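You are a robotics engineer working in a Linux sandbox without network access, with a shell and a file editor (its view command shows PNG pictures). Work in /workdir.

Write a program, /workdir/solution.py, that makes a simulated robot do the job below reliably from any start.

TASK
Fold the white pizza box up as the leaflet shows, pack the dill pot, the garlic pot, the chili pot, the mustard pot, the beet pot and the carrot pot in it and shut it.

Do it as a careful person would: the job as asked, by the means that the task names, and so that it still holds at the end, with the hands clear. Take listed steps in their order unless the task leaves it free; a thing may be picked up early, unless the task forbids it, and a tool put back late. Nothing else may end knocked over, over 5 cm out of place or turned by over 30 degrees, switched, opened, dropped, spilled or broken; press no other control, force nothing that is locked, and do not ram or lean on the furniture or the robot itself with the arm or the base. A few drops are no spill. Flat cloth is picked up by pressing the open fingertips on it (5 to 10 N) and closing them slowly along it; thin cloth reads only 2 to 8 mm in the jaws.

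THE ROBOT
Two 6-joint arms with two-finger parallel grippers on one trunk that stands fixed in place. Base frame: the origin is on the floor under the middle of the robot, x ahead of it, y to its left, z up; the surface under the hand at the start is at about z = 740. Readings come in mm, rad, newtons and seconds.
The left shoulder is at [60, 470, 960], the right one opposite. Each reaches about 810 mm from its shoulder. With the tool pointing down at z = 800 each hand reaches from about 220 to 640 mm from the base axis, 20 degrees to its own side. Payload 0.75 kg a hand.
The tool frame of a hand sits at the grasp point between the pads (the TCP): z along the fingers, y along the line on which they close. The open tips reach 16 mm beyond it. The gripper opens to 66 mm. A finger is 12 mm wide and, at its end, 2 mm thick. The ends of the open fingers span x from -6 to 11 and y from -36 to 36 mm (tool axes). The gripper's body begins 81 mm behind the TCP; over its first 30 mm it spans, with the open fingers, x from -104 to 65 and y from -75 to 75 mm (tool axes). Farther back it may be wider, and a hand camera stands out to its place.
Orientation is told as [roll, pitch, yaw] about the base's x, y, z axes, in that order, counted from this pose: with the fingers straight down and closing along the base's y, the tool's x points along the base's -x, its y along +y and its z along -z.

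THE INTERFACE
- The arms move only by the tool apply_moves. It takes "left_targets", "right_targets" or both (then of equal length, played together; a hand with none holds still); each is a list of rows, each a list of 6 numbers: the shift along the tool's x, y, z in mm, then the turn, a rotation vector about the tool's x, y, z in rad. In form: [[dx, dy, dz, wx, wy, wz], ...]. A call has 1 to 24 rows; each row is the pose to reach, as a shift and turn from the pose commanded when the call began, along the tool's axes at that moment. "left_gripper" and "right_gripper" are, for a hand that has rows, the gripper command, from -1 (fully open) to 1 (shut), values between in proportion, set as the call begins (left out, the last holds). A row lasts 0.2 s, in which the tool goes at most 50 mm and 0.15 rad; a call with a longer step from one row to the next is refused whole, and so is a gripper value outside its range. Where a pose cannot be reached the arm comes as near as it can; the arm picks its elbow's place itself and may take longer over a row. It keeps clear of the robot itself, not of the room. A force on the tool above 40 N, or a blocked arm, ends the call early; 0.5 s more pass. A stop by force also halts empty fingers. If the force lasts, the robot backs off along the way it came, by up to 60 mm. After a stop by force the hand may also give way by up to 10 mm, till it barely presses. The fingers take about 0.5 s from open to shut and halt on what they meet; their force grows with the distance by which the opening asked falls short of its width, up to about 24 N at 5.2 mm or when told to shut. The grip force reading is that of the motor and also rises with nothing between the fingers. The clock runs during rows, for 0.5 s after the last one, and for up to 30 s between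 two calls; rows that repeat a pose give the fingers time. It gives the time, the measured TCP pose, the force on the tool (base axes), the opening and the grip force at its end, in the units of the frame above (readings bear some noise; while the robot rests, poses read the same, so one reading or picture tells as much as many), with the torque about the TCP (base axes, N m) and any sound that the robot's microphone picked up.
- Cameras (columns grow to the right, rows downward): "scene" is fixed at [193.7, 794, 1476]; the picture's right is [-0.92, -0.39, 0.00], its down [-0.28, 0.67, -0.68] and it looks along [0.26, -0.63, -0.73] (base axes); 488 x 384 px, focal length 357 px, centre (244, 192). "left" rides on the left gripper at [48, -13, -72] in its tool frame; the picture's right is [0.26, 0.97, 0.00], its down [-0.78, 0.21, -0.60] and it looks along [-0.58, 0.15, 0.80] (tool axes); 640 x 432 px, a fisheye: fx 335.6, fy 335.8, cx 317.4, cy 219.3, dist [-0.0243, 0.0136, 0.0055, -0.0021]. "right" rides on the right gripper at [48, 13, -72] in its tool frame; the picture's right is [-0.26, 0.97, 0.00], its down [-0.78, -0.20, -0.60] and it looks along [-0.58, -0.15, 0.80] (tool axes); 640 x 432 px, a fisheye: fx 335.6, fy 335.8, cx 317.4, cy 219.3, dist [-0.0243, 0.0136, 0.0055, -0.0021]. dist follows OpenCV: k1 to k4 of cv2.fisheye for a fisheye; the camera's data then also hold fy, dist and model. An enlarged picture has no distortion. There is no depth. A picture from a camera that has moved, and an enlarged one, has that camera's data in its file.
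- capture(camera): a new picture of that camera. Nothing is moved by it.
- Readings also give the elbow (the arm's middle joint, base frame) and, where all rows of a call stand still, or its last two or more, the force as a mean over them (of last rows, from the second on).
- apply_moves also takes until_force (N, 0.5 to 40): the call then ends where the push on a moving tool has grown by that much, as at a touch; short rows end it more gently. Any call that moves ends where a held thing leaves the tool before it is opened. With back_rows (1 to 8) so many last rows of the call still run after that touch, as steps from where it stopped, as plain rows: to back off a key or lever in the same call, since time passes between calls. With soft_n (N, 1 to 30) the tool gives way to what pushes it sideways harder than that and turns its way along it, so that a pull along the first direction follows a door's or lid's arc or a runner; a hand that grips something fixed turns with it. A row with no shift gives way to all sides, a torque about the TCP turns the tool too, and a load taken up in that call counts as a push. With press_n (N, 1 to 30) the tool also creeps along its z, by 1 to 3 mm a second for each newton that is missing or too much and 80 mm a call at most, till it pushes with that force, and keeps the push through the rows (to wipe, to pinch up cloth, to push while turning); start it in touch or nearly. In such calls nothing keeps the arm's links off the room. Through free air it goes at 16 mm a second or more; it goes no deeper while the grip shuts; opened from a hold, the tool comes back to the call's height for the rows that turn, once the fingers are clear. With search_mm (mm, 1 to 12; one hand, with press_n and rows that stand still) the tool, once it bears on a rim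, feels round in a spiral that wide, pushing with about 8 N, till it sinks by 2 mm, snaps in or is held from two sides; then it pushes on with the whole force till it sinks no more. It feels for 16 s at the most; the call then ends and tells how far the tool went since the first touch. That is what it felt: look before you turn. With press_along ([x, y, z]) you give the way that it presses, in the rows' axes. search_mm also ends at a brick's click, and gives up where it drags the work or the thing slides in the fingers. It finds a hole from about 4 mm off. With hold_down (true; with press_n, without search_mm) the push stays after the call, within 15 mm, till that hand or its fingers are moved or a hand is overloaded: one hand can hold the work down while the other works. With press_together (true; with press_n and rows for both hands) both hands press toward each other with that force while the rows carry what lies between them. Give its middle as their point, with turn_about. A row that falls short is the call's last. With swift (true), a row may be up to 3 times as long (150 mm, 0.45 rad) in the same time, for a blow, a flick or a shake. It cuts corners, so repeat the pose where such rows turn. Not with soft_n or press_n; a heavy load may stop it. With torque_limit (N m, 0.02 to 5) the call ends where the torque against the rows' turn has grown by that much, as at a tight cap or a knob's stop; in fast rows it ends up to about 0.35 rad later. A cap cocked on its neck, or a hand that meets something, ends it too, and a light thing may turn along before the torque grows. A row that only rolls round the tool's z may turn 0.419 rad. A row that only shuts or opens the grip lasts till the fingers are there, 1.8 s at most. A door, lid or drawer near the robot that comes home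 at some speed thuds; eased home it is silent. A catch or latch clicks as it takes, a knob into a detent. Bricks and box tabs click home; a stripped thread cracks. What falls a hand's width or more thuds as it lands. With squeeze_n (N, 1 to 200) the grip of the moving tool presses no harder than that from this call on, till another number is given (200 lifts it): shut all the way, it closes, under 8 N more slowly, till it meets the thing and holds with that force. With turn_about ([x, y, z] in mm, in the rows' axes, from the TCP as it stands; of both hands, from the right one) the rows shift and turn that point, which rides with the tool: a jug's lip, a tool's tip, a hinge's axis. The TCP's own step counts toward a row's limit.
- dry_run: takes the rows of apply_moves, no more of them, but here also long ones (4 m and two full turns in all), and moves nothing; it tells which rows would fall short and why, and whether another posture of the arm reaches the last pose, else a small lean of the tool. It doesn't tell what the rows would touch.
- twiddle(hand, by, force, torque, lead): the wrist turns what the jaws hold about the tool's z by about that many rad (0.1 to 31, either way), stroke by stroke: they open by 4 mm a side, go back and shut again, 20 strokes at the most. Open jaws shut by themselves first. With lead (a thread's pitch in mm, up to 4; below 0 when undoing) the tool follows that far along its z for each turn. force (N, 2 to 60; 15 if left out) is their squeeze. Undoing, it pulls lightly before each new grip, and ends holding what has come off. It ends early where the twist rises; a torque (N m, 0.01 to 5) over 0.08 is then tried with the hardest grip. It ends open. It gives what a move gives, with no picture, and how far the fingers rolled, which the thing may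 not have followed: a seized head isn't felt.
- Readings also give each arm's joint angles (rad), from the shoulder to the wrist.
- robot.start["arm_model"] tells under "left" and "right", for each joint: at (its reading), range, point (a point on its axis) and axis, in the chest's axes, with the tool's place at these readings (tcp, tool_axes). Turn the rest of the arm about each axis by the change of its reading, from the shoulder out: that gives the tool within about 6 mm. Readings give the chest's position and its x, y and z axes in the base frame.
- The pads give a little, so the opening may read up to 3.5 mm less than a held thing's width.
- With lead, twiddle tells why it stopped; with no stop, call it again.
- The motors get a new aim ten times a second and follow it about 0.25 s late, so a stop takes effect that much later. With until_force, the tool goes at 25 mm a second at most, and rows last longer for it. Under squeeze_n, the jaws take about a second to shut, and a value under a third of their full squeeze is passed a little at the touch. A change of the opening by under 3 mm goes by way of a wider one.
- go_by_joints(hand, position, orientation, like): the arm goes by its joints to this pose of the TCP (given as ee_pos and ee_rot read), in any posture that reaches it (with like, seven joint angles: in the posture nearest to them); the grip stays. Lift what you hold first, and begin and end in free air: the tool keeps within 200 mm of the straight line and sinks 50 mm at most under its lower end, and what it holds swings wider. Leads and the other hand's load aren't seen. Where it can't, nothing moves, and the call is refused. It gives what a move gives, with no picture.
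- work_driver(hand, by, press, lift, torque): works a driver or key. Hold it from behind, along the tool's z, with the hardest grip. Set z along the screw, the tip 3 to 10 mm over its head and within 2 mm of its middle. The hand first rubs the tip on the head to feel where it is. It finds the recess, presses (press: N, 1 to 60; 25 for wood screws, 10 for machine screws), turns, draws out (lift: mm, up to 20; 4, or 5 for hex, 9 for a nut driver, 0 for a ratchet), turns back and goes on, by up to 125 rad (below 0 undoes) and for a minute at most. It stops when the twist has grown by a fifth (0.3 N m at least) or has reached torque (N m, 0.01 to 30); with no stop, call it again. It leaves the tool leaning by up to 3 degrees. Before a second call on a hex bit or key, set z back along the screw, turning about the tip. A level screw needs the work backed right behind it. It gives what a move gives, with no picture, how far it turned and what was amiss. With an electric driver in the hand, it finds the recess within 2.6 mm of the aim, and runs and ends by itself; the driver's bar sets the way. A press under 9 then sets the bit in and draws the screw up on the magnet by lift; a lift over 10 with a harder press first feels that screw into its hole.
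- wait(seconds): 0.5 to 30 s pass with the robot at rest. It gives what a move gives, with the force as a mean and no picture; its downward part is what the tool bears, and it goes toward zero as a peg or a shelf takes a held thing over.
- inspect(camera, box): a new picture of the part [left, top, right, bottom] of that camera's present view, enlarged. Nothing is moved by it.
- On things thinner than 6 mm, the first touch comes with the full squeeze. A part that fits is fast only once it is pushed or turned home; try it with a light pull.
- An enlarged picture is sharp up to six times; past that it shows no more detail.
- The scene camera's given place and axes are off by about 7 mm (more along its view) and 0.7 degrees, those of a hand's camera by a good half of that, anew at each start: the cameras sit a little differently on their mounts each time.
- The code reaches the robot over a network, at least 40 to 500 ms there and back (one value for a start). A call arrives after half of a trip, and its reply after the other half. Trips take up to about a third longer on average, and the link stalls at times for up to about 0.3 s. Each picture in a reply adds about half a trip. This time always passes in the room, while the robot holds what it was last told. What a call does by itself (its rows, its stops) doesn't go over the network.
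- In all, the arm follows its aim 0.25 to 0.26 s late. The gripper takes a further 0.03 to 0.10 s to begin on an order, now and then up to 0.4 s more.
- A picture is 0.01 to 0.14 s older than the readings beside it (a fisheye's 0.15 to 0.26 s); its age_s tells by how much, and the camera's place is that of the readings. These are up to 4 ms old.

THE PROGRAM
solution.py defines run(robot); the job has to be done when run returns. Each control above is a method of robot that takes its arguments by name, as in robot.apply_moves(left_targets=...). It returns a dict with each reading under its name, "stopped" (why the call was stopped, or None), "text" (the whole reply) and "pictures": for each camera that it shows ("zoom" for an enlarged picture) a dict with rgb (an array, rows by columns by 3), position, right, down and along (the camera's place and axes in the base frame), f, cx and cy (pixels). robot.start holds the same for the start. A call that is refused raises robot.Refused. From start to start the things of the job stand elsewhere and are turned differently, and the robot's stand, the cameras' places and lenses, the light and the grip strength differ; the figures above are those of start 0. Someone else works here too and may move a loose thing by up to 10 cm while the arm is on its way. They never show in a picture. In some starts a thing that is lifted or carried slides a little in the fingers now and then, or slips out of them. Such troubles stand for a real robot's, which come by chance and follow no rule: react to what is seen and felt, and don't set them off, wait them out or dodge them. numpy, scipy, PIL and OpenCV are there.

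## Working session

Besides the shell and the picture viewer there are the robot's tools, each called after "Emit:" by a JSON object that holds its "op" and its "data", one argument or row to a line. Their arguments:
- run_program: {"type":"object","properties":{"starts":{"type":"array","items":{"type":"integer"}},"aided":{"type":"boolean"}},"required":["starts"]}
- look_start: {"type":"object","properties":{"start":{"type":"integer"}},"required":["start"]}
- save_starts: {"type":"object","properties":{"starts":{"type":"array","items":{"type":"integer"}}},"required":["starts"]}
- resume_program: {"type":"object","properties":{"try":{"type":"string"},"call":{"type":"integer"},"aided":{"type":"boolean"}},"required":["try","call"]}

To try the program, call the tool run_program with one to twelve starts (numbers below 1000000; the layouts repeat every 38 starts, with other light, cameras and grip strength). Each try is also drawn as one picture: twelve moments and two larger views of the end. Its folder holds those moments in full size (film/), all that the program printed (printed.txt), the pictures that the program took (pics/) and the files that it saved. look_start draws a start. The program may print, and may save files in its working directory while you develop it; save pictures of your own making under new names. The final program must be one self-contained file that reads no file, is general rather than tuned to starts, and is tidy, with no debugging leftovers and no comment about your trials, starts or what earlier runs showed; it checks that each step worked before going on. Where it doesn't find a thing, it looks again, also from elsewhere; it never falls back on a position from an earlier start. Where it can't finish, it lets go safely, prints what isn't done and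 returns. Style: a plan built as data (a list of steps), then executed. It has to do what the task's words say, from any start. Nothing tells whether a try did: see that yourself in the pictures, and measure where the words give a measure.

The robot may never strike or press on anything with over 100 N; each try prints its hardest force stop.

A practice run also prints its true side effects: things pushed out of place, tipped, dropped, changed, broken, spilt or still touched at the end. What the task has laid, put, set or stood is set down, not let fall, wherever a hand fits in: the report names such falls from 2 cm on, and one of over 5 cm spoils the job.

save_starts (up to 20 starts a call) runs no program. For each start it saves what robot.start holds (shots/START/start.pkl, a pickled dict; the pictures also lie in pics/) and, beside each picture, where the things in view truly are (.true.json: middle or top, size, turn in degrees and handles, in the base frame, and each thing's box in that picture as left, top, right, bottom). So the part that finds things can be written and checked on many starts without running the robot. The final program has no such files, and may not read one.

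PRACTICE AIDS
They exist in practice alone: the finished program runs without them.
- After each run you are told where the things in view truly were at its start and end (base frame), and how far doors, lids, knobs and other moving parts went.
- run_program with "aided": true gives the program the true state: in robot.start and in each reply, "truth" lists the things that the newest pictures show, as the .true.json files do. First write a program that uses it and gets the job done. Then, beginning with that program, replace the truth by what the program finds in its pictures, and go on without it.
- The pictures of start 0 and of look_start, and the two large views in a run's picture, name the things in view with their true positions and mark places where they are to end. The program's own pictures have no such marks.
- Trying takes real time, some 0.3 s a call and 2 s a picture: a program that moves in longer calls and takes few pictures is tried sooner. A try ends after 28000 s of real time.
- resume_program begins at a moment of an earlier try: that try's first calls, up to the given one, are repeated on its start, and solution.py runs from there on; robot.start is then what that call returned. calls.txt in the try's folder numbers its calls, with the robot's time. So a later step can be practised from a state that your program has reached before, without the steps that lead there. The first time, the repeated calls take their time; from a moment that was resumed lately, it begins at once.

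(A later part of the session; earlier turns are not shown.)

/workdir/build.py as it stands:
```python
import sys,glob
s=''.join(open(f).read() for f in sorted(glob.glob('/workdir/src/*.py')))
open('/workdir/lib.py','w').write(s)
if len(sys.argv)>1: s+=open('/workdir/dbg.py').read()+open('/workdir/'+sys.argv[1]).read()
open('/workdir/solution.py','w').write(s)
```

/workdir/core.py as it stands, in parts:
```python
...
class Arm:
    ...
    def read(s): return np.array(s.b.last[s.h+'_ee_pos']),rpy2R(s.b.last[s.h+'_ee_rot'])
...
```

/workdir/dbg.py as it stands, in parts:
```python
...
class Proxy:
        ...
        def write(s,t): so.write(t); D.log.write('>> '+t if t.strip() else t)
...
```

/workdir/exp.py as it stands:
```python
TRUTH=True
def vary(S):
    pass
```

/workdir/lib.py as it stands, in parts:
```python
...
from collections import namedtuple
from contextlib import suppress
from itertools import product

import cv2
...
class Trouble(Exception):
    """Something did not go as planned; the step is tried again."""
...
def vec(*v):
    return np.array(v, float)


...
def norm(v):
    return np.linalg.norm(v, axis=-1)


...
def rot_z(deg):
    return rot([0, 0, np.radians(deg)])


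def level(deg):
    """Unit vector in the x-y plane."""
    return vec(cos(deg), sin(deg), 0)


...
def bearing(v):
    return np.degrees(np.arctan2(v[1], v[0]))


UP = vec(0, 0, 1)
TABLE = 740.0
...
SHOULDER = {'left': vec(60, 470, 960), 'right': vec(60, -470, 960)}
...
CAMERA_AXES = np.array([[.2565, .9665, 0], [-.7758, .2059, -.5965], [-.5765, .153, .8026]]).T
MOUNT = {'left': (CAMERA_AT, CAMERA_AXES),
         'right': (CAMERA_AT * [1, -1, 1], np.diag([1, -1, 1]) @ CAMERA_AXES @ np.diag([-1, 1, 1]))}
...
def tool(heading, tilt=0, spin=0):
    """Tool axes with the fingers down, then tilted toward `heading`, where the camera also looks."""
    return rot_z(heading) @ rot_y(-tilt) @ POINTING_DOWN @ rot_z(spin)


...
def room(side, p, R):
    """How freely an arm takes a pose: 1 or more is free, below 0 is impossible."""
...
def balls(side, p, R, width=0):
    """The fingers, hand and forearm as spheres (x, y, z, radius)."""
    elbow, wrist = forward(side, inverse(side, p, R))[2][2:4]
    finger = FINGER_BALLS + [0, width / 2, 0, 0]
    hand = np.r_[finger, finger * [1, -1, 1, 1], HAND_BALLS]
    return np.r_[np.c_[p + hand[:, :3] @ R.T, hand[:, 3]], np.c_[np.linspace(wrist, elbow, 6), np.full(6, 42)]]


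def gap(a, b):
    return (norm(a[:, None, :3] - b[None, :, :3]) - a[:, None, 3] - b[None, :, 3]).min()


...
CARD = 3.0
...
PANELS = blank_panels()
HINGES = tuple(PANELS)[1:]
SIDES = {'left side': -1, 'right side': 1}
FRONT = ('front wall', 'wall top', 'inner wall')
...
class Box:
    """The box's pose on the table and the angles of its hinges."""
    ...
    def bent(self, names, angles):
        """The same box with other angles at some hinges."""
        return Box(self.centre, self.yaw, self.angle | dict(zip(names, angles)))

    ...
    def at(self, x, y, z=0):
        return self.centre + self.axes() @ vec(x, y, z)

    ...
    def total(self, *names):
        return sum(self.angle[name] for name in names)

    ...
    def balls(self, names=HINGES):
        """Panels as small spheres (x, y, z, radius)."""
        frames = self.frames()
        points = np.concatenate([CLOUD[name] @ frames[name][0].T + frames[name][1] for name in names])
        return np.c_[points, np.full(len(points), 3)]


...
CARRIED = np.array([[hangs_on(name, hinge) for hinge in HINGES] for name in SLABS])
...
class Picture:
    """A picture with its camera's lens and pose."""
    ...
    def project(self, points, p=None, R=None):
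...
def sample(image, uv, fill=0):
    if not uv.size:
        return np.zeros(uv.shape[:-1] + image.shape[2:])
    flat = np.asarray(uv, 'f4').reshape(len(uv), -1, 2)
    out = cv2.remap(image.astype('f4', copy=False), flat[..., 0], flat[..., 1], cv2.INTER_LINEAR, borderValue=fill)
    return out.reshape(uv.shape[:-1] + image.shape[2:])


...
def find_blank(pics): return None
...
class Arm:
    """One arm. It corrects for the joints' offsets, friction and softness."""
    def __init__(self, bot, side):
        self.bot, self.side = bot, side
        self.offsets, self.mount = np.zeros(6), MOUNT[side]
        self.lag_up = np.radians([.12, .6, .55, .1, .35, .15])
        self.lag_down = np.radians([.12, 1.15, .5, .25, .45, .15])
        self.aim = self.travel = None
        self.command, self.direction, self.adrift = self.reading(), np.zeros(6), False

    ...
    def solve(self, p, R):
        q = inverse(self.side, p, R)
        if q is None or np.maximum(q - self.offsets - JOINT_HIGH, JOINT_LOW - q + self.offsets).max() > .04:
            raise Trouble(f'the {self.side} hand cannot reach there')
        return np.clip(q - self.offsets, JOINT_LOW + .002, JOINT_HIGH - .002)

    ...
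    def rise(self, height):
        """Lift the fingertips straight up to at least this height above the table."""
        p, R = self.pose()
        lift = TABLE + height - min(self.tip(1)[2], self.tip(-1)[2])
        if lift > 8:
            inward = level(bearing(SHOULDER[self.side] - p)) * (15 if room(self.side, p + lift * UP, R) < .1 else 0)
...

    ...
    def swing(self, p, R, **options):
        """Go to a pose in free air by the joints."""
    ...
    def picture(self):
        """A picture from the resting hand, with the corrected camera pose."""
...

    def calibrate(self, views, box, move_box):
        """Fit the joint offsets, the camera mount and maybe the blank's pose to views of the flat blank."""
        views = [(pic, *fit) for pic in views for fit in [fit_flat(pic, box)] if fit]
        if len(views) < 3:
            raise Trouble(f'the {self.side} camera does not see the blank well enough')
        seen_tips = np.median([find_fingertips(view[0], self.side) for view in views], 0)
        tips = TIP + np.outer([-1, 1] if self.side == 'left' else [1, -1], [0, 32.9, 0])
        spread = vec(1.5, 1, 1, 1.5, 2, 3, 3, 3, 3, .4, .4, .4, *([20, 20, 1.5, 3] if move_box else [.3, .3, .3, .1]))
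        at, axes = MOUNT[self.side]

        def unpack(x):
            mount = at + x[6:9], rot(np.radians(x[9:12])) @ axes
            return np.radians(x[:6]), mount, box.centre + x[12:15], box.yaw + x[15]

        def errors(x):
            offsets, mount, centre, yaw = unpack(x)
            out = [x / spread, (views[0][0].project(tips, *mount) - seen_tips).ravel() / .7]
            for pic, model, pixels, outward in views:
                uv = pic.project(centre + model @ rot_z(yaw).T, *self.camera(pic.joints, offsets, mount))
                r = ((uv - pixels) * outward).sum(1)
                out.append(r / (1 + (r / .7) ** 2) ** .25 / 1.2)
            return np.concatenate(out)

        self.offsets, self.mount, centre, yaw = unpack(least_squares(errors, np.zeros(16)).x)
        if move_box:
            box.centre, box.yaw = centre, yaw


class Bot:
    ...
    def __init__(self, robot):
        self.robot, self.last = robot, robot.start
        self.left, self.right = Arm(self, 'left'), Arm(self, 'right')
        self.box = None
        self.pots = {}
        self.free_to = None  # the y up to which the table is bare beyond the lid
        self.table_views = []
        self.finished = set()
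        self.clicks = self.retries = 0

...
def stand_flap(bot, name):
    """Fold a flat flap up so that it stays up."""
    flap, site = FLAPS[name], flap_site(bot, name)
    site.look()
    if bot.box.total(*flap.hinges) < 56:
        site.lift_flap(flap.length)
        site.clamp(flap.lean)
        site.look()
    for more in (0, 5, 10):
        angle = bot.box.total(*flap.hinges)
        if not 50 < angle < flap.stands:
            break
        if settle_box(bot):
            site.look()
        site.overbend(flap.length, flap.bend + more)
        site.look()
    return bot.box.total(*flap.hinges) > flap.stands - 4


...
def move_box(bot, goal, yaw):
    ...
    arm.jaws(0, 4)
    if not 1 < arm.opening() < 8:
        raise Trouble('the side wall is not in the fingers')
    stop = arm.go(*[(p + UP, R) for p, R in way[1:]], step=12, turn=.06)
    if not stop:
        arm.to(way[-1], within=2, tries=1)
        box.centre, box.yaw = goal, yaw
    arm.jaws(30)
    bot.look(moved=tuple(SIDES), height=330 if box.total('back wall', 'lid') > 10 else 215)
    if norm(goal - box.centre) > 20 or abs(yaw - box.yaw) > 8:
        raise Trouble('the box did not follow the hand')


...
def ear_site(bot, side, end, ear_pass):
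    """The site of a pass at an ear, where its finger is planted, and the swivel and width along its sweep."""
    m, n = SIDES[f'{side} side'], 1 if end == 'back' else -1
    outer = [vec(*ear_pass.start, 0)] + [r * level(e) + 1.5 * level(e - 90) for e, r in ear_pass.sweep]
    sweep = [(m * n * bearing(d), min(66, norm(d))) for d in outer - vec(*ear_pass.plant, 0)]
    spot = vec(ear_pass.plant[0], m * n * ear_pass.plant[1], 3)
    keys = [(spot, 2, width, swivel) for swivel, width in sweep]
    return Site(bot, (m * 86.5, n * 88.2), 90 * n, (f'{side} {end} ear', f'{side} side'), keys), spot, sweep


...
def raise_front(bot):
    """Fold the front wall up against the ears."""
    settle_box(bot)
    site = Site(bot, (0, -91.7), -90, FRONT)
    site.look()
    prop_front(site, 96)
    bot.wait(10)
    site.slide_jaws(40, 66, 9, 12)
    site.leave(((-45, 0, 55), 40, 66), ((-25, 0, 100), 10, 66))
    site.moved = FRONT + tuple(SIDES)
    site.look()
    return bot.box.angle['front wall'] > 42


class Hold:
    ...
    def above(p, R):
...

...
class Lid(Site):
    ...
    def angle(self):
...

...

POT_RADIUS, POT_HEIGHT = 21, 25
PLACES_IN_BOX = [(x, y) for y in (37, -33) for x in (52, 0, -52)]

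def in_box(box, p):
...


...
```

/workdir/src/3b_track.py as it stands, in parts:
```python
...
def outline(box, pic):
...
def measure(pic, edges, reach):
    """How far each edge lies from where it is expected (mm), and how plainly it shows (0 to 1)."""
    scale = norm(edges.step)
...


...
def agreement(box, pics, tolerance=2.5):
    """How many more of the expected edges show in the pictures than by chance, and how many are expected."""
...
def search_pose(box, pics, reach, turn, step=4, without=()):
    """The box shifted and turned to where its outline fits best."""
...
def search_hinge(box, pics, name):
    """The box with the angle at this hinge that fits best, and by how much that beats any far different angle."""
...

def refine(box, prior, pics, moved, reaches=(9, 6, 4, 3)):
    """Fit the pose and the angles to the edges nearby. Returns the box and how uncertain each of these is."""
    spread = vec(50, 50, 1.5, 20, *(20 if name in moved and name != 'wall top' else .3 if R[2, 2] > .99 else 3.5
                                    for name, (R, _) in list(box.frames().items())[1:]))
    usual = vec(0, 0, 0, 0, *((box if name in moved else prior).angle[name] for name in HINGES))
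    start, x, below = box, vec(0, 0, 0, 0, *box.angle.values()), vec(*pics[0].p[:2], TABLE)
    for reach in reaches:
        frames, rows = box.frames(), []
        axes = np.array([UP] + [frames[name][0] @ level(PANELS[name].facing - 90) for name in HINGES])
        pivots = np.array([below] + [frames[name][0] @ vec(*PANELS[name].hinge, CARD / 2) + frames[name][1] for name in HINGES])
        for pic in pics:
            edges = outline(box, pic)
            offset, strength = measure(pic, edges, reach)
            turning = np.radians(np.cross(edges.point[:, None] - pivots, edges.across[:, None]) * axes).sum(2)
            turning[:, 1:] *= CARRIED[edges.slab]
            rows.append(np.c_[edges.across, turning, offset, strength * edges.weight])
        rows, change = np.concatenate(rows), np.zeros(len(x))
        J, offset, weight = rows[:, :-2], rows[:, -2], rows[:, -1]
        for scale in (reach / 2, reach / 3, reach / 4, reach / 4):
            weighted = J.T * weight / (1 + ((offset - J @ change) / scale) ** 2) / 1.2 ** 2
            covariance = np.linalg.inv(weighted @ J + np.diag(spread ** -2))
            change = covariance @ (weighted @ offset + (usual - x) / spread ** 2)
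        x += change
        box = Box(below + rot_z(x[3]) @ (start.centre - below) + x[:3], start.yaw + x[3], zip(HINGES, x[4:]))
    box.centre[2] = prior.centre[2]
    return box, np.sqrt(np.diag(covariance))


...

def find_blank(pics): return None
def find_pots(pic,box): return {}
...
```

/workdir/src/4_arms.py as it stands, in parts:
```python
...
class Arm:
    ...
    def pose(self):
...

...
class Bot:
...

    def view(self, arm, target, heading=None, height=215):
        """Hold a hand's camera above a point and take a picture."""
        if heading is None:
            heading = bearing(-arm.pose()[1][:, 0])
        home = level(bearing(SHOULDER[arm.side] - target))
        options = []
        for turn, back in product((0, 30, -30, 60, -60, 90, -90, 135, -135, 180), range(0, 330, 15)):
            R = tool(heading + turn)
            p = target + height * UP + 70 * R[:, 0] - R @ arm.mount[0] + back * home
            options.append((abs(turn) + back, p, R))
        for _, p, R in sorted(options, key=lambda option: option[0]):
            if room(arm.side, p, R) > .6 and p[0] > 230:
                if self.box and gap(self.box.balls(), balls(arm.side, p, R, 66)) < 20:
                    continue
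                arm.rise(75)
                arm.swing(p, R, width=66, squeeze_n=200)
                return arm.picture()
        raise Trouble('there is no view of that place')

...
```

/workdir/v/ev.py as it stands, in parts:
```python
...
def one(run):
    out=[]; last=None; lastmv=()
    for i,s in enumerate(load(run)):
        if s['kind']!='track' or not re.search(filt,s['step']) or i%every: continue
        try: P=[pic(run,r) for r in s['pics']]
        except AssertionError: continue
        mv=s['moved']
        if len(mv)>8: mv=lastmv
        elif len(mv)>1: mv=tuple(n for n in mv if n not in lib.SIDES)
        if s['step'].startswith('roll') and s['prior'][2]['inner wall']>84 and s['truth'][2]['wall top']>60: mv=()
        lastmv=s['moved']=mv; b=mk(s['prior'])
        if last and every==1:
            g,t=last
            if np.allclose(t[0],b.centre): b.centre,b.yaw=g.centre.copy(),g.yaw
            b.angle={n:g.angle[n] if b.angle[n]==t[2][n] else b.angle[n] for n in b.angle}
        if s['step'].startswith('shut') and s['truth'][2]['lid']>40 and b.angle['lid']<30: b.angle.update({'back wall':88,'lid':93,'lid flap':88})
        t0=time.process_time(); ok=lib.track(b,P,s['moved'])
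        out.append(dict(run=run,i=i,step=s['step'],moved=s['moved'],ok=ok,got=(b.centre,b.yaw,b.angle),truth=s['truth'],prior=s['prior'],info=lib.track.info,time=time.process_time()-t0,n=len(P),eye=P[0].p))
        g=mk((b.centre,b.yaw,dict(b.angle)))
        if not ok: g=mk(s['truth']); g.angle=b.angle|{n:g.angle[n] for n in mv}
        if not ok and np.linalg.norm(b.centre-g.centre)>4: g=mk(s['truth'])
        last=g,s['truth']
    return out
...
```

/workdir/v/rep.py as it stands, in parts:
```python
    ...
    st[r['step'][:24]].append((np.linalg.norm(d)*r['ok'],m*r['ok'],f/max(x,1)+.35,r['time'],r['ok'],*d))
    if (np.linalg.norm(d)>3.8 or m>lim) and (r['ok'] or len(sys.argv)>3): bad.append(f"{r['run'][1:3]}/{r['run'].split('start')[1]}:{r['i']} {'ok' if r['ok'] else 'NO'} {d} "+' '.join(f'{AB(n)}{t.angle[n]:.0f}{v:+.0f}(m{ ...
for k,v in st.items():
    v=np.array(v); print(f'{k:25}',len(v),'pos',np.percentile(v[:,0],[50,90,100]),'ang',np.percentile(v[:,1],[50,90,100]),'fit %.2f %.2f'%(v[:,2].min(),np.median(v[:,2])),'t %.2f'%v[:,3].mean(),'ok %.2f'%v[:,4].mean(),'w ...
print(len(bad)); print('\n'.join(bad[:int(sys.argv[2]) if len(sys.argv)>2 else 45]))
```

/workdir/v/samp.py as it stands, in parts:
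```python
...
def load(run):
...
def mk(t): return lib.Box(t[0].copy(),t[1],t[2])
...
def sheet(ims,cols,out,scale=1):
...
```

```bash
cd /workdir; python - <<'E'
f='/workdir/src/3b_track.py'
def sub(a,b,f=f):
    s=open(f).read(); assert s.count(a)==1,(f,a,s.count(a)); open(f,'w').write(s.replace(a,b))
s=open(f).read()
i,j=s.index('def refine'),s.index('def find_blank')
s=s[:i]+'''def leeway(box, moved):
    """How far the box may be from what is known of it: its shift (x, y, z), its turn and each hinge's angle."""
    return vec(50, 50, 1.5, 20, *(20 if name in moved and name != 'wall top' else .3 if R[2, 2] > .99 else 3.5
                                  for name, (R, _) in list(box.frames().items())[1:]))


def sensitivity(box, edges, pivot):
    """How each edge moves with each of these, when the box turns about `pivot`."""
    frames = [(*frame, PANELS[name]) for name, frame in box.frames().items()][1:]
    axes = np.array([UP] + [R @ level(panel.facing - 90) for R, _, panel in frames])
    pivots = np.array([pivot] + [R @ vec(*panel.hinge, CARD / 2) + p for R, p, panel in frames])
    turning = np.radians(np.cross(edges.point[:, None] - pivots, edges.across[:, None]) * axes).sum(2)
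    turning[:, 1:] *= CARRIED[edges.slab]
    return np.c_[edges.across, turning]


def doubt_left(box, pics, moved, pivot):
    """How uncertain the place of `pivot` and the hinges that moved would be after pictures from these poses."""
    known = np.diag(leeway(box, moved) ** -2)
    for pic in pics:
        edges = outline(box, pic)
        J = sensitivity(box, edges, pivot)
        known += J.T * edges.weight * np.minimum(norm(edges.step), 1.4) ** 2 / 3 @ J
    doubt = np.sqrt(np.diag(np.linalg.inv(known)))
    return doubt[:2].max() + 2 * doubt[3] + sum(doubt[4 + HINGES.index(name)] for name in moved) / 6


def refine(box, prior, pics, moved, pivot, reaches=(9, 6, 4, 3)):
    """Fit the pose and the angles to the edges nearby. Returns the box and how uncertain the place of `pivot` is."""
    start, x, spread = box, vec(0, 0, 0, 0, *box.angle.values()), leeway(box, moved)
    usual = vec(0, 0, 0, 0, *((box if name in moved else prior).angle[name] for name in HINGES))
    for reach in reaches:
        rows = []
        for pic in pics:
            edges = outline(box, pic)
            offset, strength = measure(pic, edges, reach)
            rows.append(np.c_[sensitivity(box, edges, pivot), offset, strength * edges.weight])
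        rows, change = np.concatenate(rows), np.zeros(len(x))
        J, offset, weight = rows[:, :-2], rows[:, -2], rows[:, -1]
        for scale in (reach / 2, reach / 3, reach / 4, reach / 4):
            weighted = J.T * weight / (1 + ((offset - J @ change) / scale) ** 2) / 1.2 ** 2
            covariance = np.linalg.inv(weighted @ J + np.diag(spread ** -2))
            change = covariance @ (weighted @ offset + (usual - x) / spread ** 2)
        x += change
        box = Box(pivot + rot_z(x[3]) @ (start.centre - pivot) + x[:3], start.yaw + x[3], zip(HINGES, x[4:]))
    box.centre[2] = prior.centre[2]
    return box, np.sqrt(np.diag(covariance)[:2].max())


def track(box, pics, moved, pivot):
    """The box as pictures show it, and how sure that is: 1 or more is certain, under 0.5 is a mere guess."""
    span = (40, 9.6) if len(pics) < 3 else (108, 25.2, 6)
    starts = [search_pose(box, pics, *span, without=without) for without in dict.fromkeys([(), moved])]
    if moved and moved[0] != 'back wall' and box.total(*moved) < 60:
        starts += [search_pose(box.bent(moved[-1:], [angle]), pics, *span) for angle in (48, 74)]
    options = []
    for k, start in enumerate(starts):
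        if all(norm(start.centre - other.centre) > 5 for other in starts[:k]):
            guess = refine(start, box, pics, moved, pivot, (9, 5))[0].bent(moved, [box.angle[name] for name in moved])
            margins = []
            for name in moved:
                if name not in ('wall top', 'back wall'):
                    guess, margin = search_hinge(guess, pics, name)
                    margins.append(margin)
            guess, doubt = refine(guess, box, pics, moved, pivot)
            options.append((*agreement(guess, pics), guess, doubt, margins))
    found, expected, guess, doubt, margins = max(options, key=lambda option: option[0])
    margins += [(found - other[0]) / 2 for other in options if norm(other[2].centre - guess.centre) > 6]
    track.info = found, expected, doubt, margins
    return guess, min(found / (.27 * expected + 3), 1 / doubt, .5 + min(margins, default=9) / 8)


'''+s[j:]
open(f,'w').write(s)
e='/workdir/v/ev.py'
sub("ok=lib.track(b,P,s['moved'])","b,sure=lib.track(b,P,s['moved'],s.get('pivot',np.r_[P[0].p[:2],740])); ok=sure>=1",e)
r='/workdir/v/rep.py'
sub("(m{mar.get(n,0):.0f},s{doubt[4+lib.HINGES.index(n)]:.1f})","",r)
sub("sp{doubt[:2].max():.1f}","sp{doubt:.1f} m{np.array(mar)}",r)
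sub("int(i[2][:2].max()>1.4)","int(i[2]>1)",r); sub("min(i[3].values(),default=9)","min(i[3],default=9)",r)
a='/workdir/src/4_arms.py'
s=open(a).read(); i=s.index("    def view(self, arm")
s=s[:i]+'''    def viewpoints(self, arm, target, heading, height):
        """Tool poses that hold the camera above a point, or as nearly as may be, and how far each is from that."""
        home, card = level(bearing(SHOULDER[arm.side] - target)), self.box and self.box.balls()
        for turn in range(-150, 181, 30):
            R = tool(heading + turn)
            for back in range(0, 330, 15):
                p = target + height * UP + 70 * R[:, 0] - R @ arm.mount[0] + back * home
                if room(arm.side, p, R) > .6 and p[0] > 230:
                    if not self.box or gap(card, balls(arm.side, p, R, 66)) > 20:
                        yield abs(turn) + back, p, R
                    break

    def view(self, arm, target, heading, height):
        """Take a picture of a place from above."""
        return arm.picture_from(list(self.viewpoints(arm, target, heading, height)))

    def look(self, at=(0, 0), moved=(), heading=None, height=215):
        """Update the box's pose and the hinges that `moved`; look again from elsewhere until these are certain."""
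        arm, box, pics = self.left, self.box, []
        pivot, heading = box.at(*at), bearing(-arm.pose()[1][:, 0]) if heading is None else heading
        seen, self.last_look = box, (at, moved)
        inward = box.at(0, 60) - pivot
        for higher in (0, 25, 130, 150, 60):
            options = []
            for target in (pivot, pivot + inward * min(1, 55 / (norm(inward) + 1))):
                for detour, p, R in self.viewpoints(arm, target, heading, height + higher):
                    options.append((doubt_left(seen, pics + [arm.foresee(p, R)], moved, pivot) + detour / 600, p, R))
            pics.append(arm.picture_from([option for option in options
                                          if all(norm(option[1] - pic.p) > 120 or option[2][:, 2] @ pic.R[:, 2] < 0
                                                 for pic in pics)]))
            guess, sureness = track(box, pics, moved, pivot)
            if sureness >= 1 - .12 * (len(pics) - 1):
                box.centre, box.yaw, box.angle = guess.centre, guess.yaw, guess.angle
                return pics[-1]
        raise Trouble('the box cannot be made out')
'''
open(a,'w').write(s)
E
python build.py exp.py; time python v/ev.py '055_*'; python v/rep.py
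```

```text
fold up one side wall     89 pos [0.6 1.2 2. ] ang [0.3 0.9 1.7] fit 0.83 0.95 t 0.23 ok 0.88 why fit/sp/m [0, 11, 0]
fold up the other side w  85 pos [0.2 0.8 5.6] ang [0.  0.6 5.4] fit 0.72 0.94 t 0.28 ok 0.59 why fit/sp/m [0, 35, 2]
fold in the right front   53 pos [0.6 1.2 6.9] ang [0.8 1.3 9.1] fit 0.81 0.93 t 0.21 ok 0.98 why fit/sp/m [0, 0, 1]
fold in the left front e  58 pos [0.9 1.7 2.9] ang [1.1 1.6 7.1] fit 0.78 0.88 t 0.25 ok 1.00 why fit/sp/m [0, 0, 0]
fold in the right back e  57 pos [0.8 1.6 2.2] ang [0.1 0.3 0.8] fit 0.75 0.88 t 0.23 ok 1.00 why fit/sp/m [0, 0, 0]
fold in the left back ea  54 pos [1.  1.5 2.1] ang [0.3 0.8 1.4] fit 0.73 0.87 t 0.34 ok 1.00 why fit/sp/m [0, 0, 0]
crease the inner wall     76 pos [0.7 1.1 1.3] ang [0.6 1.2 1.9] fit 0.68 0.81 t 0.45 ok 1.00 why fit/sp/m [0, 0, 0]
fold up the front wall    36 pos [0.6 1.2 1.5] ang [1.4 5.1 5.5] fit 0.76 0.87 t 0.46 ok 0.94 why fit/sp/m [0, 0, 2]
roll the inner wall over  66 pos [0.5 1.1 1.5] ang [0.  2.4 3.4] fit 0.72 0.85 t 0.22 ok 0.62 why fit/sp/m [0, 24, 2]
fold up the right lid wi  88 pos [1.3 2.4 3.2] ang [0.5 1.3 4. ] fit 0.54 0.86 t 0.19 ok 0.86 why fit/sp/m [3, 8, 0]
fold up the left lid win  67 pos [0.  2.2 3.4] ang [0.  2.  3.4] fit 0.63 0.92 t 0.23 ok 0.37 why fit/sp/m [0, 41, 0]
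fold up the lid flap      47 pos [0.  2.2 3.2] ang [0.  1.5 1.9] fit 0.55 0.84 t 0.37 ok 0.49 why fit/sp/m [3, 22, 2]
fold up the back wall an  55 pos [1.3 2.6 3.9] ang [0.9 2.9 4.8] fit 0.56 0.75 t 0.60 ok 0.78 why fit/sp/m [3, 8, 0]
pack the six pots         93 pos [1.3 1.9 2.2] ang [0. 0. 0.] fit 0.59 0.77 t 0.06 ok 0.87 why fit/sp/m [3, 7, 0]
shut the lid              39 pos [0.  2.2 3.1] ang [0.  3.2 5. ] fit 0.54 0.72 t 0.46 ok 0.26 why fit/sp/m [6, 25, 3]
move pots out of the way  1 pos [0.7 0.7 0.7] ang [0. 0. 0.] fit 0.93 0.93 t 0.07 ok 1.00 why fit/sp/m [0, 0, 0]
4
55/17:19 ok [5.3 1.7] rs83+5 fit 0.88 n101 sp1.0 m[34.4]
55/17:20 ok [6.9 0.9] ls85-9 fit 0.81 n102 sp0.6 m[11.]
55/36:21 ok [-0.2 -0.9] lfe-5+7 fit 0.90 n120 sp0.5 m[6.4]
55/8:78 ok [-0.6  3.9]  fit 0.72 n173 sp0.7 m[20.4]
real	2m39.707s
user	5m13.482s
sys	0m0.391s
```

```bash
cd /workdir; python - <<'E'
def sub(a,b,f):
    s=open(f).read(); assert s.count(a)==1,(f,a,s.count(a)); open(f,'w').write(s.replace(a,b))
a='/workdir/src/4_arms.py'
s=open(a).read(); i=s.index("    def look(self, at=")
s=s[:i]+'''    def look(self, at=(0, 0), moved=(), heading=None, height=215):
        """Update the box's pose and the hinges that `moved`. Take the most telling view, and more until it is certain."""
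        arm, box, pics = self.left, self.box, []
        heading = bearing(-arm.pose()[1][:, 0]) if heading is None else heading
        pivot, inward = box.at(*at), box.at(0, 60) - box.at(*at)
        self.last_look = at, moved
        for higher in (0, 25, 130, 150, 60):
            options = []
            for target in (pivot, pivot + inward * min(1, 55 / (norm(inward) + 1))):
                for detour, p, R in self.viewpoints(arm, target, heading, height + higher):
                    pic = arm.foresee(p, R)
                    if all(pic.R[:, 2] @ other.R[:, 2] < .93 for other in pics):
                        options.append((doubt_left(box, pics + [pic], moved, pivot) + detour / 600, p, R))
            pics.append(arm.picture_from(options))
            guess, sureness = track(box, pics, moved, pivot)
            if sureness >= 1 - .12 * (len(pics) - 1):
                box.centre, box.yaw, box.angle = guess.centre, guess.yaw, guess.angle
                return pics[-1]
        raise Trouble('the box cannot be made out')
'''
open(a,'w').write(s)
sub('''    def calibrate(self, views''','''    def picture_from(self, options):
        """A picture from the cheapest of these poses."""
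        if not options:
            raise Trouble('there is no view of that place')
        self.rise(75)
        self.swing(*min(options, key=lambda option: option[0])[1:], width=66, squeeze_n=200)
        return self.picture()

    def foresee(self, p, R):
        """The camera as it would stand at this tool pose, with the part of its view that the fingers hide."""
        pic = copy(self.lens)
        pic.p, pic.R = p + R @ self.mount[0], R @ self.mount[1]
        return pic

    def calibrate(self, views''',a)
sub("        self.aim = self.travel = None\n","        self.aim = self.travel = self.lens = None\n",a)
sub("        seen_tips = np.median(","        self.lens = copy(views[0][0])\n        self.lens.dark = np.median([view[0].dark for view in views], 0)\n        seen_tips = np.median(",a)
sub("        self.box = None\n","        self.box = None\n        self.last_look = (0, 0), ()\n",a)
sub("from contextlib import suppress\n","from contextlib import suppress\nfrom copy import copy\n",'/workdir/src/1_base.py')
f='/workdir/src/5_fold.py'
sub("bot.look(moved=tuple(SIDES), height=330","bot.look(height=330",f)
sub("(f'{side} {end} ear', f'{side} side'), keys)","(f'{side} {end} ear',), keys)",f)
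sub("    site.moved = FRONT + tuple(SIDES)\n    site.look()\n    return bot.box.angle['front wall'] > 42","    site.look()\n    return bot.box.angle['front wall'] > 42",f)
E
python build.py exp.py; cat > /tmp/t7.py <<'E'
import sys,time; sys.path.insert(0,'/workdir/v')
from samp import *
from lib import *
run='055_start17'; S=load(run); T=[s for s in S if s['kind']=='track']
class B(Bot):
    def __init__(s): pass
bot=B(); arm=Arm.__new__(Arm); arm.side='left'; arm.mount=MOUNT['left']; arm.lens=pic(run,T[0]['pics'][0]); arm.lens.dark=np.median([pic(run,s['pics'][0]).dark for s in T[:40:8]],0)
AB=lambda n:''.join(w[0] for w in n.split())
for s in T[::3]:
    mv=s['moved']; mv=tuple(n for n in mv if n not in SIDES) if len(mv)>1 else mv
    if len(mv)>4: continue
    at=(0,0) if not mv else (0,110) if 'lid' in mv else PANELS[mv[0]].hinge
    if mv and mv[0].endswith('ear'): at=(np.sign(at[0])*86.5,at[1])
    box=bot.box=mk(s['prior']); P=pic(run,s['pics'][0]); hd=bearing(-(P.R@CAMERA_AXES.T)[:,0]); pivot=box.at(*at); inward=box.at(0,60)-pivot; h=370 if 'lid' in mv else 260 if s['step'][:4]=='pack' else 215
    o=[]; t0=time.time()
    for k,target in enumerate((pivot,pivot+inward*min(1,55/(norm(inward)+1)))):
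        for det,p,R in bot.viewpoints(arm,target,hd,h):
            q=arm.foresee(p,R); d=doubt_left(box,[q],mv,pivot); o.append((d+det/600,d,det,k,q))
    b=min(o,key=lambda x:x[0]); t=mk(s['truth'])
    print(s['step'][8:24],*map(AB,mv),'old %.2f new %.2f (%.2f) det %d k%d n%d %.2fs'%(doubt_left(t,[P],mv,pivot),b[1],doubt_left(t,[b[4]],mv,pivot),b[2],b[3],len(o),time.time()-t0))
E
OMP_NUM_THREADS=1 python /tmp/t7.py
```

```text
one side wall ls old 1.37 new 0.60 (0.60) det 30 k1 n23 0.14s
one side wall ls old 0.73 new 0.62 (0.78) det 60 k0 n23 0.11s
one side wall ls old 0.72 new 0.55 (0.47) det 90 k1 n23 0.13s
the other side w rs old 1.76 new 0.68 (0.97) det 30 k1 n22 0.12s
the other side w old 1.14 new 0.52 (0.52) det 60 k0 n22 0.12s
the right front  rfe old 1.23 new 0.50 (0.50) det 90 k1 n22 0.12s
the right front  rfe old 0.60 new 0.57 (0.57) det 0 k0 n23 0.13s
the left front e lfe old 0.64 new 0.49 (0.47) det 30 k1 n22 0.12s
the right back e rbe old 0.88 new 0.65 (0.65) det 90 k1 n22 0.12s
the right back e rbe old 0.68 new 0.70 (0.71) det 0 k0 n22 0.12s
the left back ea lbe old 0.68 new 0.49 (0.50) det 90 k1 n24 0.13s
he inner wall wt iw old 1.00 new 0.72 (0.72) det 30 k1 n23 0.12s
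he inner wall wt iw old 0.94 new 0.85 (0.68) det 30 k1 n24 0.12s
the front wall fw wt iw old 2.18 new 0.94 (1.96) det 30 k1 n23 0.12s
 inner wall over rs old 1.84 new 0.67 (0.66) det 30 k1 n22 0.12s
the right lid wi rlw old 1.53 new 0.89 (0.90) det 60 k1 n22 0.11s
the right lid wi rlw old 1.25 new 0.79 (0.87) det 60 k1 n22 0.12s
the right lid wi rlw old 1.28 new 0.83 (0.79) det 60 k1 n22 0.12s
the left lid win llw old 2.41 new 0.95 (0.95) det 30 k1 n22 0.12s
the left lid win llw old 2.11 new 0.75 (0.83) det 90 k1 n22 0.11s
the left lid win llw old 2.05 new 0.87 (0.89) det 30 k1 n22 0.12s
the lid flap lf old 1.76 new 1.05 (1.07) det 90 k0 n22 0.11s
the back wall an lf old 1.43 new 0.94 (0.94) det 0 k1 n22 0.12s
the back wall an bw l old 1.54 new 1.39 (1.41) det 30 k0 n22 0.13s
 six pots old 1.11 new 0.83 (0.83) det 0 k1 n22 0.12s
 six pots old 1.13 new 0.67 (0.67) det 90 k1 n22 0.12s
 lid old 1.31 new 0.65 (0.65) det 0 k1 n22 0.12s
 lid bw l old 3.52 new 1.39 (1.39) det 90 k0 n22 0.14s
```

```bash
cd /workdir; cat > /tmp/t8.py <<'E'
import sys,time,glob,collections; sys.path.insert(0,'/workdir/v')
from samp import *
from lib import *
C=collections.Counter()
for s in range(38):
    C.update({t['name'] for f in glob.glob(f'/workdir/shots/{s}/pics/*.true.json') for t in json.load(open(f))['things'] if 'pizza' not in t['name']})
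print(dict(C))
ims=[]
for run,k in (('055_start28',0),('055_start28',1),('055_start13',-12),('055_start8',-9),('055_start20',-1),('052_start21',0)):
    s=[s for s in load(run) if s['kind']=='pots'][k]; P=pic(run,s['pics'][0]); img=P.rgb.copy()
    for n,p in s['truth'].items():
        for r in (21,):
            c=P.project(np.array([p+25*UP+r*level(a) for a in range(0,360,30)]))
            for uv in c: cv2.circle(img,(uv*8).astype(int),6,(0,255,0),-1,cv2.LINE_AA,3)
    ims.append(img)
sheet(ims,3,'/tmp/a.png')
E
OMP_NUM_THREADS=1 python /tmp/t8.py
```

```text
{'garlic pot': 38, 'chili pot': 38, 'mustard pot': 38, 'beet pot': 38, 'carrot pot': 38, 'dill pot': 38, 'wiper cage': 31, 'cone sieve': 12, 'spouted bowl': 10}
```

View /tmp/a.png

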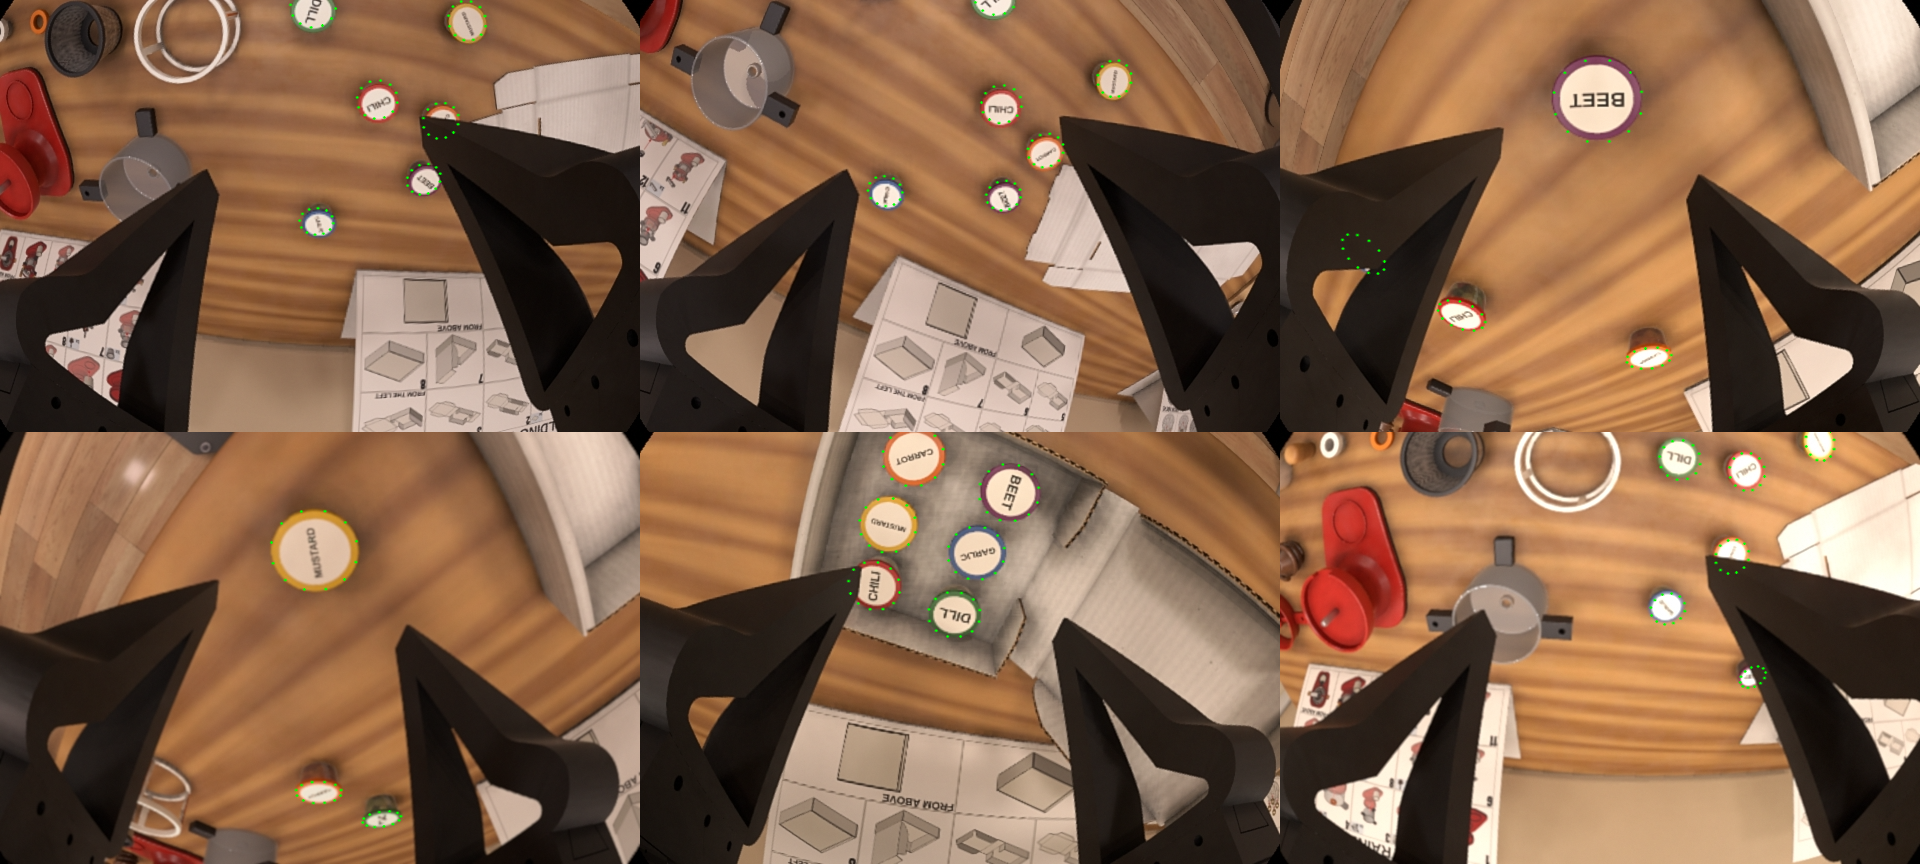

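```bash
cd /workdir; python - <<'E'
f='/workdir/src/3b_track.py'
s=open(f).read(); i=s.index('def find_blank')
s=s[:i]+'''def find_blank(pic):
    """The flat blank, wherever it lies within the arms' reach; or None."""
    box = search_pose(Box(vec(430, 190, TABLE), 0), [pic], 200, 57.6, 8)
    box = search_pose(box, [pic], 16, 7.2)
    box = refine(box, box, [pic], (), box.centre, (5, 3))[0]
    found, expected = agreement(box, [pic], 6)
    find_blank.info = found, expected
    return Box(box.centre, box.yaw) if found > .3 * expected + 10 else None


# ---------------------------------------------------------------------------------------- seeing the pots and the table

POTS = {'chili pot': 2, 'carrot pot': 22, 'mustard pot': 44, 'dill pot': 120, 'garlic pot': 215, 'beet pot': 315}  # rim hues
POT_RADIUS, POT_HEIGHT, LABEL_RADIUS = 21, 25, 17


def table_grid(step, z):
    """Points over the table; rows run along x and columns along y."""
    x, y = np.mgrid[190:800:step, -440:760:step]
    return np.dstack([x, y, np.full(x.shape, z)]).astype(float)


def find_pots(pic, box):
    """The pots whose lids a picture shows from above: a white label within a coloured rim."""
    rgb = np.where(pic.dark[..., None], np.nan, pic.rgb).astype('f4')
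    pale = rgb.min(2)
    grid = table_grid(2, TABLE + POT_HEIGHT)
    spokes = np.array([level(a) for a in range(0, 360, 15)])
    flat = np.pad(np.log(sample(pale, pic.project(grid), np.nan) + 25), 10, constant_values=np.nan)
    score = np.zeros(grid.shape[:2])
    for spoke in spokes:
        inner, outer = (flat[i:, j:][:len(grid), :grid.shape[1]] for r in (7, 10) for i, j, _ in [np.rint(10 + r * spoke).astype(int)])
        score += np.nan_to_num(np.clip(inner - outer, -.4, .4)) / len(spokes)
    near = norm((grid - pic.p)[..., :2]) < 1.3 * (pic.p[2] - grid[..., 2])
    seen = {}
    find_pots.info = []
    for top in grid[(score > .17) & (score == ndimage.maximum_filter(score, 9)) & near]:
        top = top + CARD * UP * in_box(box, top)
        radii = np.arange(11, 23, .5)
        for spread in (3, 1.5, 1):
            profile = sample(pale, pic.project(top + spokes[:, None] * radii[:, None]), np.nan)
            drop = np.nan_to_num((profile[:, :-4] - profile[:, 4:]) / (np.nanmax(profile) + 1))
            offset = radii[2:-2][(drop / (1 + ((radii[2:-2] - LABEL_RADIUS) / 4) ** 2)).argmax(1)] - LABEL_RADIUS
            shown = np.isfinite(profile[:, 8:]).all(1)
            weight = shown * (drop.max(1) > .1) / (1 + (offset / spread) ** 2)
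            top = top + np.linalg.solve(spokes.T * weight @ spokes + .1 * np.eye(3), spokes.T @ (weight * offset))
        round_ = shown & (drop.max(1) > .1) & (abs(offset) < 1.6)
        if round_.sum() < 14:
            continue
        label, rim = (sample(rgb, pic.project(top + r * spokes[round_])) for r in (13.5, 19.3))
        colour = np.nan_to_num(rim / np.nanmedian(label, 0), nan=1).astype('f4')
        hue, saturation, _ = cv2.cvtColor(np.median(colour, 0)[None, None], cv2.COLOR_RGB2HSV)[0, 0]
        name = min(POTS, key=lambda name: abs((POTS[name] - hue + 180) % 360 - 180))
        find_pots.info.append((top, hue, saturation, round_.sum(), shown.sum(), np.nanmedian(label, 0) / pic.white, offset[round_].mean(), np.median(colour, 0).max()))
        if saturation > .2 and round_.sum() > seen.get(name, (0,))[0]:
            seen[name] = round_.sum(), vec(*top[:2], box.centre[2] + CARD * in_box(box, top))
    return {name: p for name, (_, p) in seen.items()}


def free_run(pic,box): return 0
def is_bare(pics,spots): return np.ones(len(spots),bool)
'''
open(f,'w').write(s)
s=open('/workdir/src/6_pots.py').read(); s=s.replace("POT_RADIUS, POT_HEIGHT = 21, 25\n",""); open('/workdir/src/6_pots.py','w').write(s)
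E
python build.py exp.py; cat > /tmp/t9.py <<'E'
import sys,time,glob,collections; sys.path.insert(0,'/workdir/v')
from samp import *
from lib import *
np.set_printoptions(precision=2,suppress=True,linewidth=200)
out=[]
for s in range(38):
    st=pickle.load(open(f'/workdir/shots/{s}/start.pkl','rb'))
    b=[t for f in glob.glob(f'/workdir/shots/{s}/pics/*.true.json') for t in json.load(open(f))['things'] if t['name']=='white pizza box'][0]
    t0=time.time(); g=find_blank(Picture(st['pictures']['scene'])); f,x=find_blank.info
    out.append(f"{s}:"+(f"{norm(g.centre[:2]-b['centre'][:2]):.0f},{g.yaw-b['yaw']:.0f}" if g else 'NONE')+f"({f/x+.35:.2f},{x:.0f})")
print(' '.join(out),time.time()-t0)
E
cat > v/evp.py <<'E'
import sys,time,glob,collections; sys.path.insert(0,'/workdir/v')
from samp import *
from lib import *
np.set_printoptions(precision=2,suppress=True,linewidth=200)
F=collections.defaultdict(list); junk=[]; miss=[]; wrong=[]; n=0; t0=time.time()
for run in sorted(os.path.basename(r) for p in sys.argv[1:] for r in glob.glob('/workdir/runs/'+p)):
    for i,s in enumerate(load(run)):
        if s['kind']!='pots': continue
        try: P=pic(run,s['pics'][0])
        except AssertionError: continue
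        got=find_pots(P,mk(s['box'])); T=s['truth']; n+=1
        for top,hue,sat,r,sh,lab,off,val in find_pots.info:
            m=[k for k,p in T.items() if norm((p-top)[:2])<12]
            if m: F[m[0]].append(((hue-POTS[m[0]]+180)%360-180+POTS[m[0]],sat,val,r/sh,lab[2],lab[2]/lab[0],off,norm((T[m[0]]-top)[:2])))
            else: junk.append((run[1:3]+run[9:],i,top[:2].round(),round(hue),round(float(sat),2),round(float(val),2),int(r),int(sh),lab.round(2)))
        wrong+=[(run,i,k) for k,p in got.items() if k not in T or norm((p-T[k])[:2])>12]
        for k,p in T.items():
            c=P.project(np.array([p+25*UP+22*level(a) for a in range(0,360,30)]))
            if k not in got and sample(P.dark,c,1).max()<.1 and norm((p-P.p)[:2])<1.25*(P.p[2]-765): miss.append((run[1:3]+run[9:],i,k[:4],round(norm((p-P.p)[:2]))))
print(n,(time.time()-t0)/n,'hue sat val round lab labratio off err')
for k,v in F.items(): v=np.array(v); print(k,len(v),v.min(0),v.max(0),np.median(v,0)[[0,1,6,7]])
print(len(junk),'junk',*junk[:14],sep='\n'); print(len(wrong),'wrong',wrong[:10]); print(len(miss),'miss',miss[:25])
E
(OMP_NUM_THREADS=1 python /tmp/t9.py &  OMP_NUM_THREADS=1 python v/evp.py '05[235]_*' 2>&1 | tail -40; wait)
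```

```text
0:14,1(0.69,240) 1:18,0(0.87,220) 2:20,0(0.94,199) 3:6,0(0.93,184) 4:21,-1(0.79,209) 5:19,0(0.81,213) 6:4,1(0.92,214) 7:NONE(0.67,181) 8:NONE(0.43,234) 9:NONE(0.68,235) 10:11,1(0.86,154) 11:8,0(0.85,221) 12:10,0(0.84,221) 13:5,-0(0.94,228) 14:18,-1(0.89,210) 15:NONE(0.64,205) 16:21,-0(0.77,215) 17:15,-1(0.78,213) 18:NONE(0.53,188) 19:14,-0(0.89,209) 20:14,1(0.82,211) 21:13,0(0.87,203) 22:16,-1(0.97,204) 23:NONE(0.53,250) 24:11,-1(0.93,246) 25:23,-0(0.72,197) 26:11,0(0.90,210) 27:7,-1(0.85,215) 28:8,-0(0.92,197) 29:21,1(0.75,208) 30:NONE(0.45,223) 31:NONE(0.59,221) 32:6,-1(0.89,194) 33:5,1(0.71,178) 34:11,-1(0.86,150) 35:NONE(0.66,211) 36:27,-0(0.72,198) 37:14,-1(0.91,227) 0.8574428558349609
404 0.1580730694355351 hue sat val round lab labratio off err
dill pot 565 [59.95  0.22  0.45  1.    0.87  0.69 -0.5   0.12] [134.01   0.46   0.64   1.     1.39   1.     0.5    8.4 ] [106.5    0.31   0.1    2.07]
chili pot 747 [-2.18  0.47  0.66  0.67  0.89  0.73 -0.64  0.17] [8.09 0.78 0.91 1.   1.33 1.   0.57 9.51] [1.39 0.6  0.08 1.96]
carrot pot 897 [17.36  0.56  0.82  1.    0.93  0.68 -0.5   0.04] [27.65  0.83  1.    1.    1.65  1.    0.85  8.64] [21.44  0.65  0.06  3.15]
garlic pot 374 [218.65   0.08   0.52   1.     0.91   0.73  -0.19   0.32] [262.5    0.54   0.74   1.     1.38   1.     0.65  11.11] [224.26   0.41   0.31   1.91]
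beet pot 588 [306.28   0.28   0.44   1.     0.91   0.69  -0.5    0.1 ] [360.25   0.51   0.73   1.     1.37   1.     0.65   8.38] [323.02   0.39   0.25   1.86]
mustard pot 851 [36.1   0.49  0.83  1.    0.87  0.73 -0.5   0.09] [50.64  0.76  1.    1.    1.41  1.    0.79  9.19] [42.33  0.63  0.02  1.97]
7
junk
('5221', 2, array([ 346., -425.]), 27, 0.49, 0.67, 14, 17, array([1.16, 1.16, 1.07], dtype=float32))
('5221', 11, array([ 347., -426.]), 30, 0.45, 0.63, 19, 19, array([1.2 , 1.16, 1.06], dtype=float32))
('5221', 12, array([ 703., -224.]), 19, 0.26, 0.68, 14, 24, array([1.1 , 0.99, 0.89], dtype=float32))
('5513', 103, array([345., 286.]), 26, 0.27, 0.78, 14, 24, array([0.94, 0.82, 0.73], dtype=float32))
('5513', 105, array([345., 287.]), 38, 0.14, 0.81, 14, 24, array([0.95, 0.84, 0.75], dtype=float32))
('5528', 75, array([ 711., -325.]), 8, 0.08, 0.62, 14, 24, array([1.04, 0.9 , 0.84], dtype=float32))
('5528', 98, array([ 711., -325.]), 18, 0.08, 0.66, 14, 24, array([1.02, 0.89, 0.83], dtype=float32))
17 wrong [('052_start13', 2, 'chili pot'), ('052_start13', 3, 'chili pot'), ('052_start15', 2, 'chili pot'), ('052_start15', 3, 'chili pot'), ('052_start21', 2, 'mustard pot'), ('052_start21', 2, 'carrot pot'), ('052_start21', 12, 'mustard pot'), ('053_start12', 3, 'chili pot'), ('053_start13', 2, 'chili pot'), ('053_start13', 3, 'chili pot')]
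47 miss [('5213', 2, 'beet', 173), ('5213', 3, 'beet', 158), ('5215', 2, 'dill', 182), ('5215', 2, 'beet', 98), ('5215', 3, 'beet', 142), ('5221', 2, 'dill', 86), ('5221', 2, 'garl', 210), ('5221', 3, 'garl', 200), ('5221', 3, 'beet', 379), ('5221', 8, 'carr', 43), ('5221', 12, 'dill', 138), ('5221', 12, 'beet', 360), ('5230', 2, 'garl', 32), ('5230', 2, 'beet', 275), ('5230', 3, 'beet', 235), ('5233', 2, 'beet', 251), ('5233', 3, 'beet', 218), ('5236', 2, 'beet', 255), ('5236', 3, 'beet', 237), ('527', 3, 'beet', 336), ('5312', 8, 'beet', 191), ('5313', 2, 'beet', 174), ('5313', 3, 'beet', 158), ('5330', 2, 'garl', 32), ('5330', 2, 'beet', 275)]
```

```bash
cd /workdir; cat > /tmp/t10.py <<'E'
import sys,time,glob,collections; sys.path.insert(0,'/workdir/v')
from samp import *
from lib import *
ims=[]
for s in (8,18,23,30,31,15):
    st=pickle.load(open(f'/workdir/shots/{s}/start.pkl','rb')); P=Picture(st['pictures']['scene'])
    box = search_pose(Box(vec(430, 190, TABLE), 0), [P], 200, 57.6, 8); b1=search_pose(box, [P], 16, 7.2); b=refine(b1, b1, [P], (), b1.centre, (5, 3))[0]
    e=outline(b,P); off,q=measure(P,e,5); q=q/(1+(off/6)**4); img=cv2.resize(P.rgb,None,fx=1.3,fy=1.3)
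    for uv,k in zip(e.uv,q): cv2.circle(img,((uv+.5)*1.3*8-4).astype(int),9,(int(255*(1-k)),int(255*k),0),-1,cv2.LINE_AA,3)
    ims.append(label(img[40:440],s))
sheet(ims,3,'/tmp/a.png')
E
OMP_NUM_THREADS=1 python /tmp/t10.py
```

```text
(no output)
```

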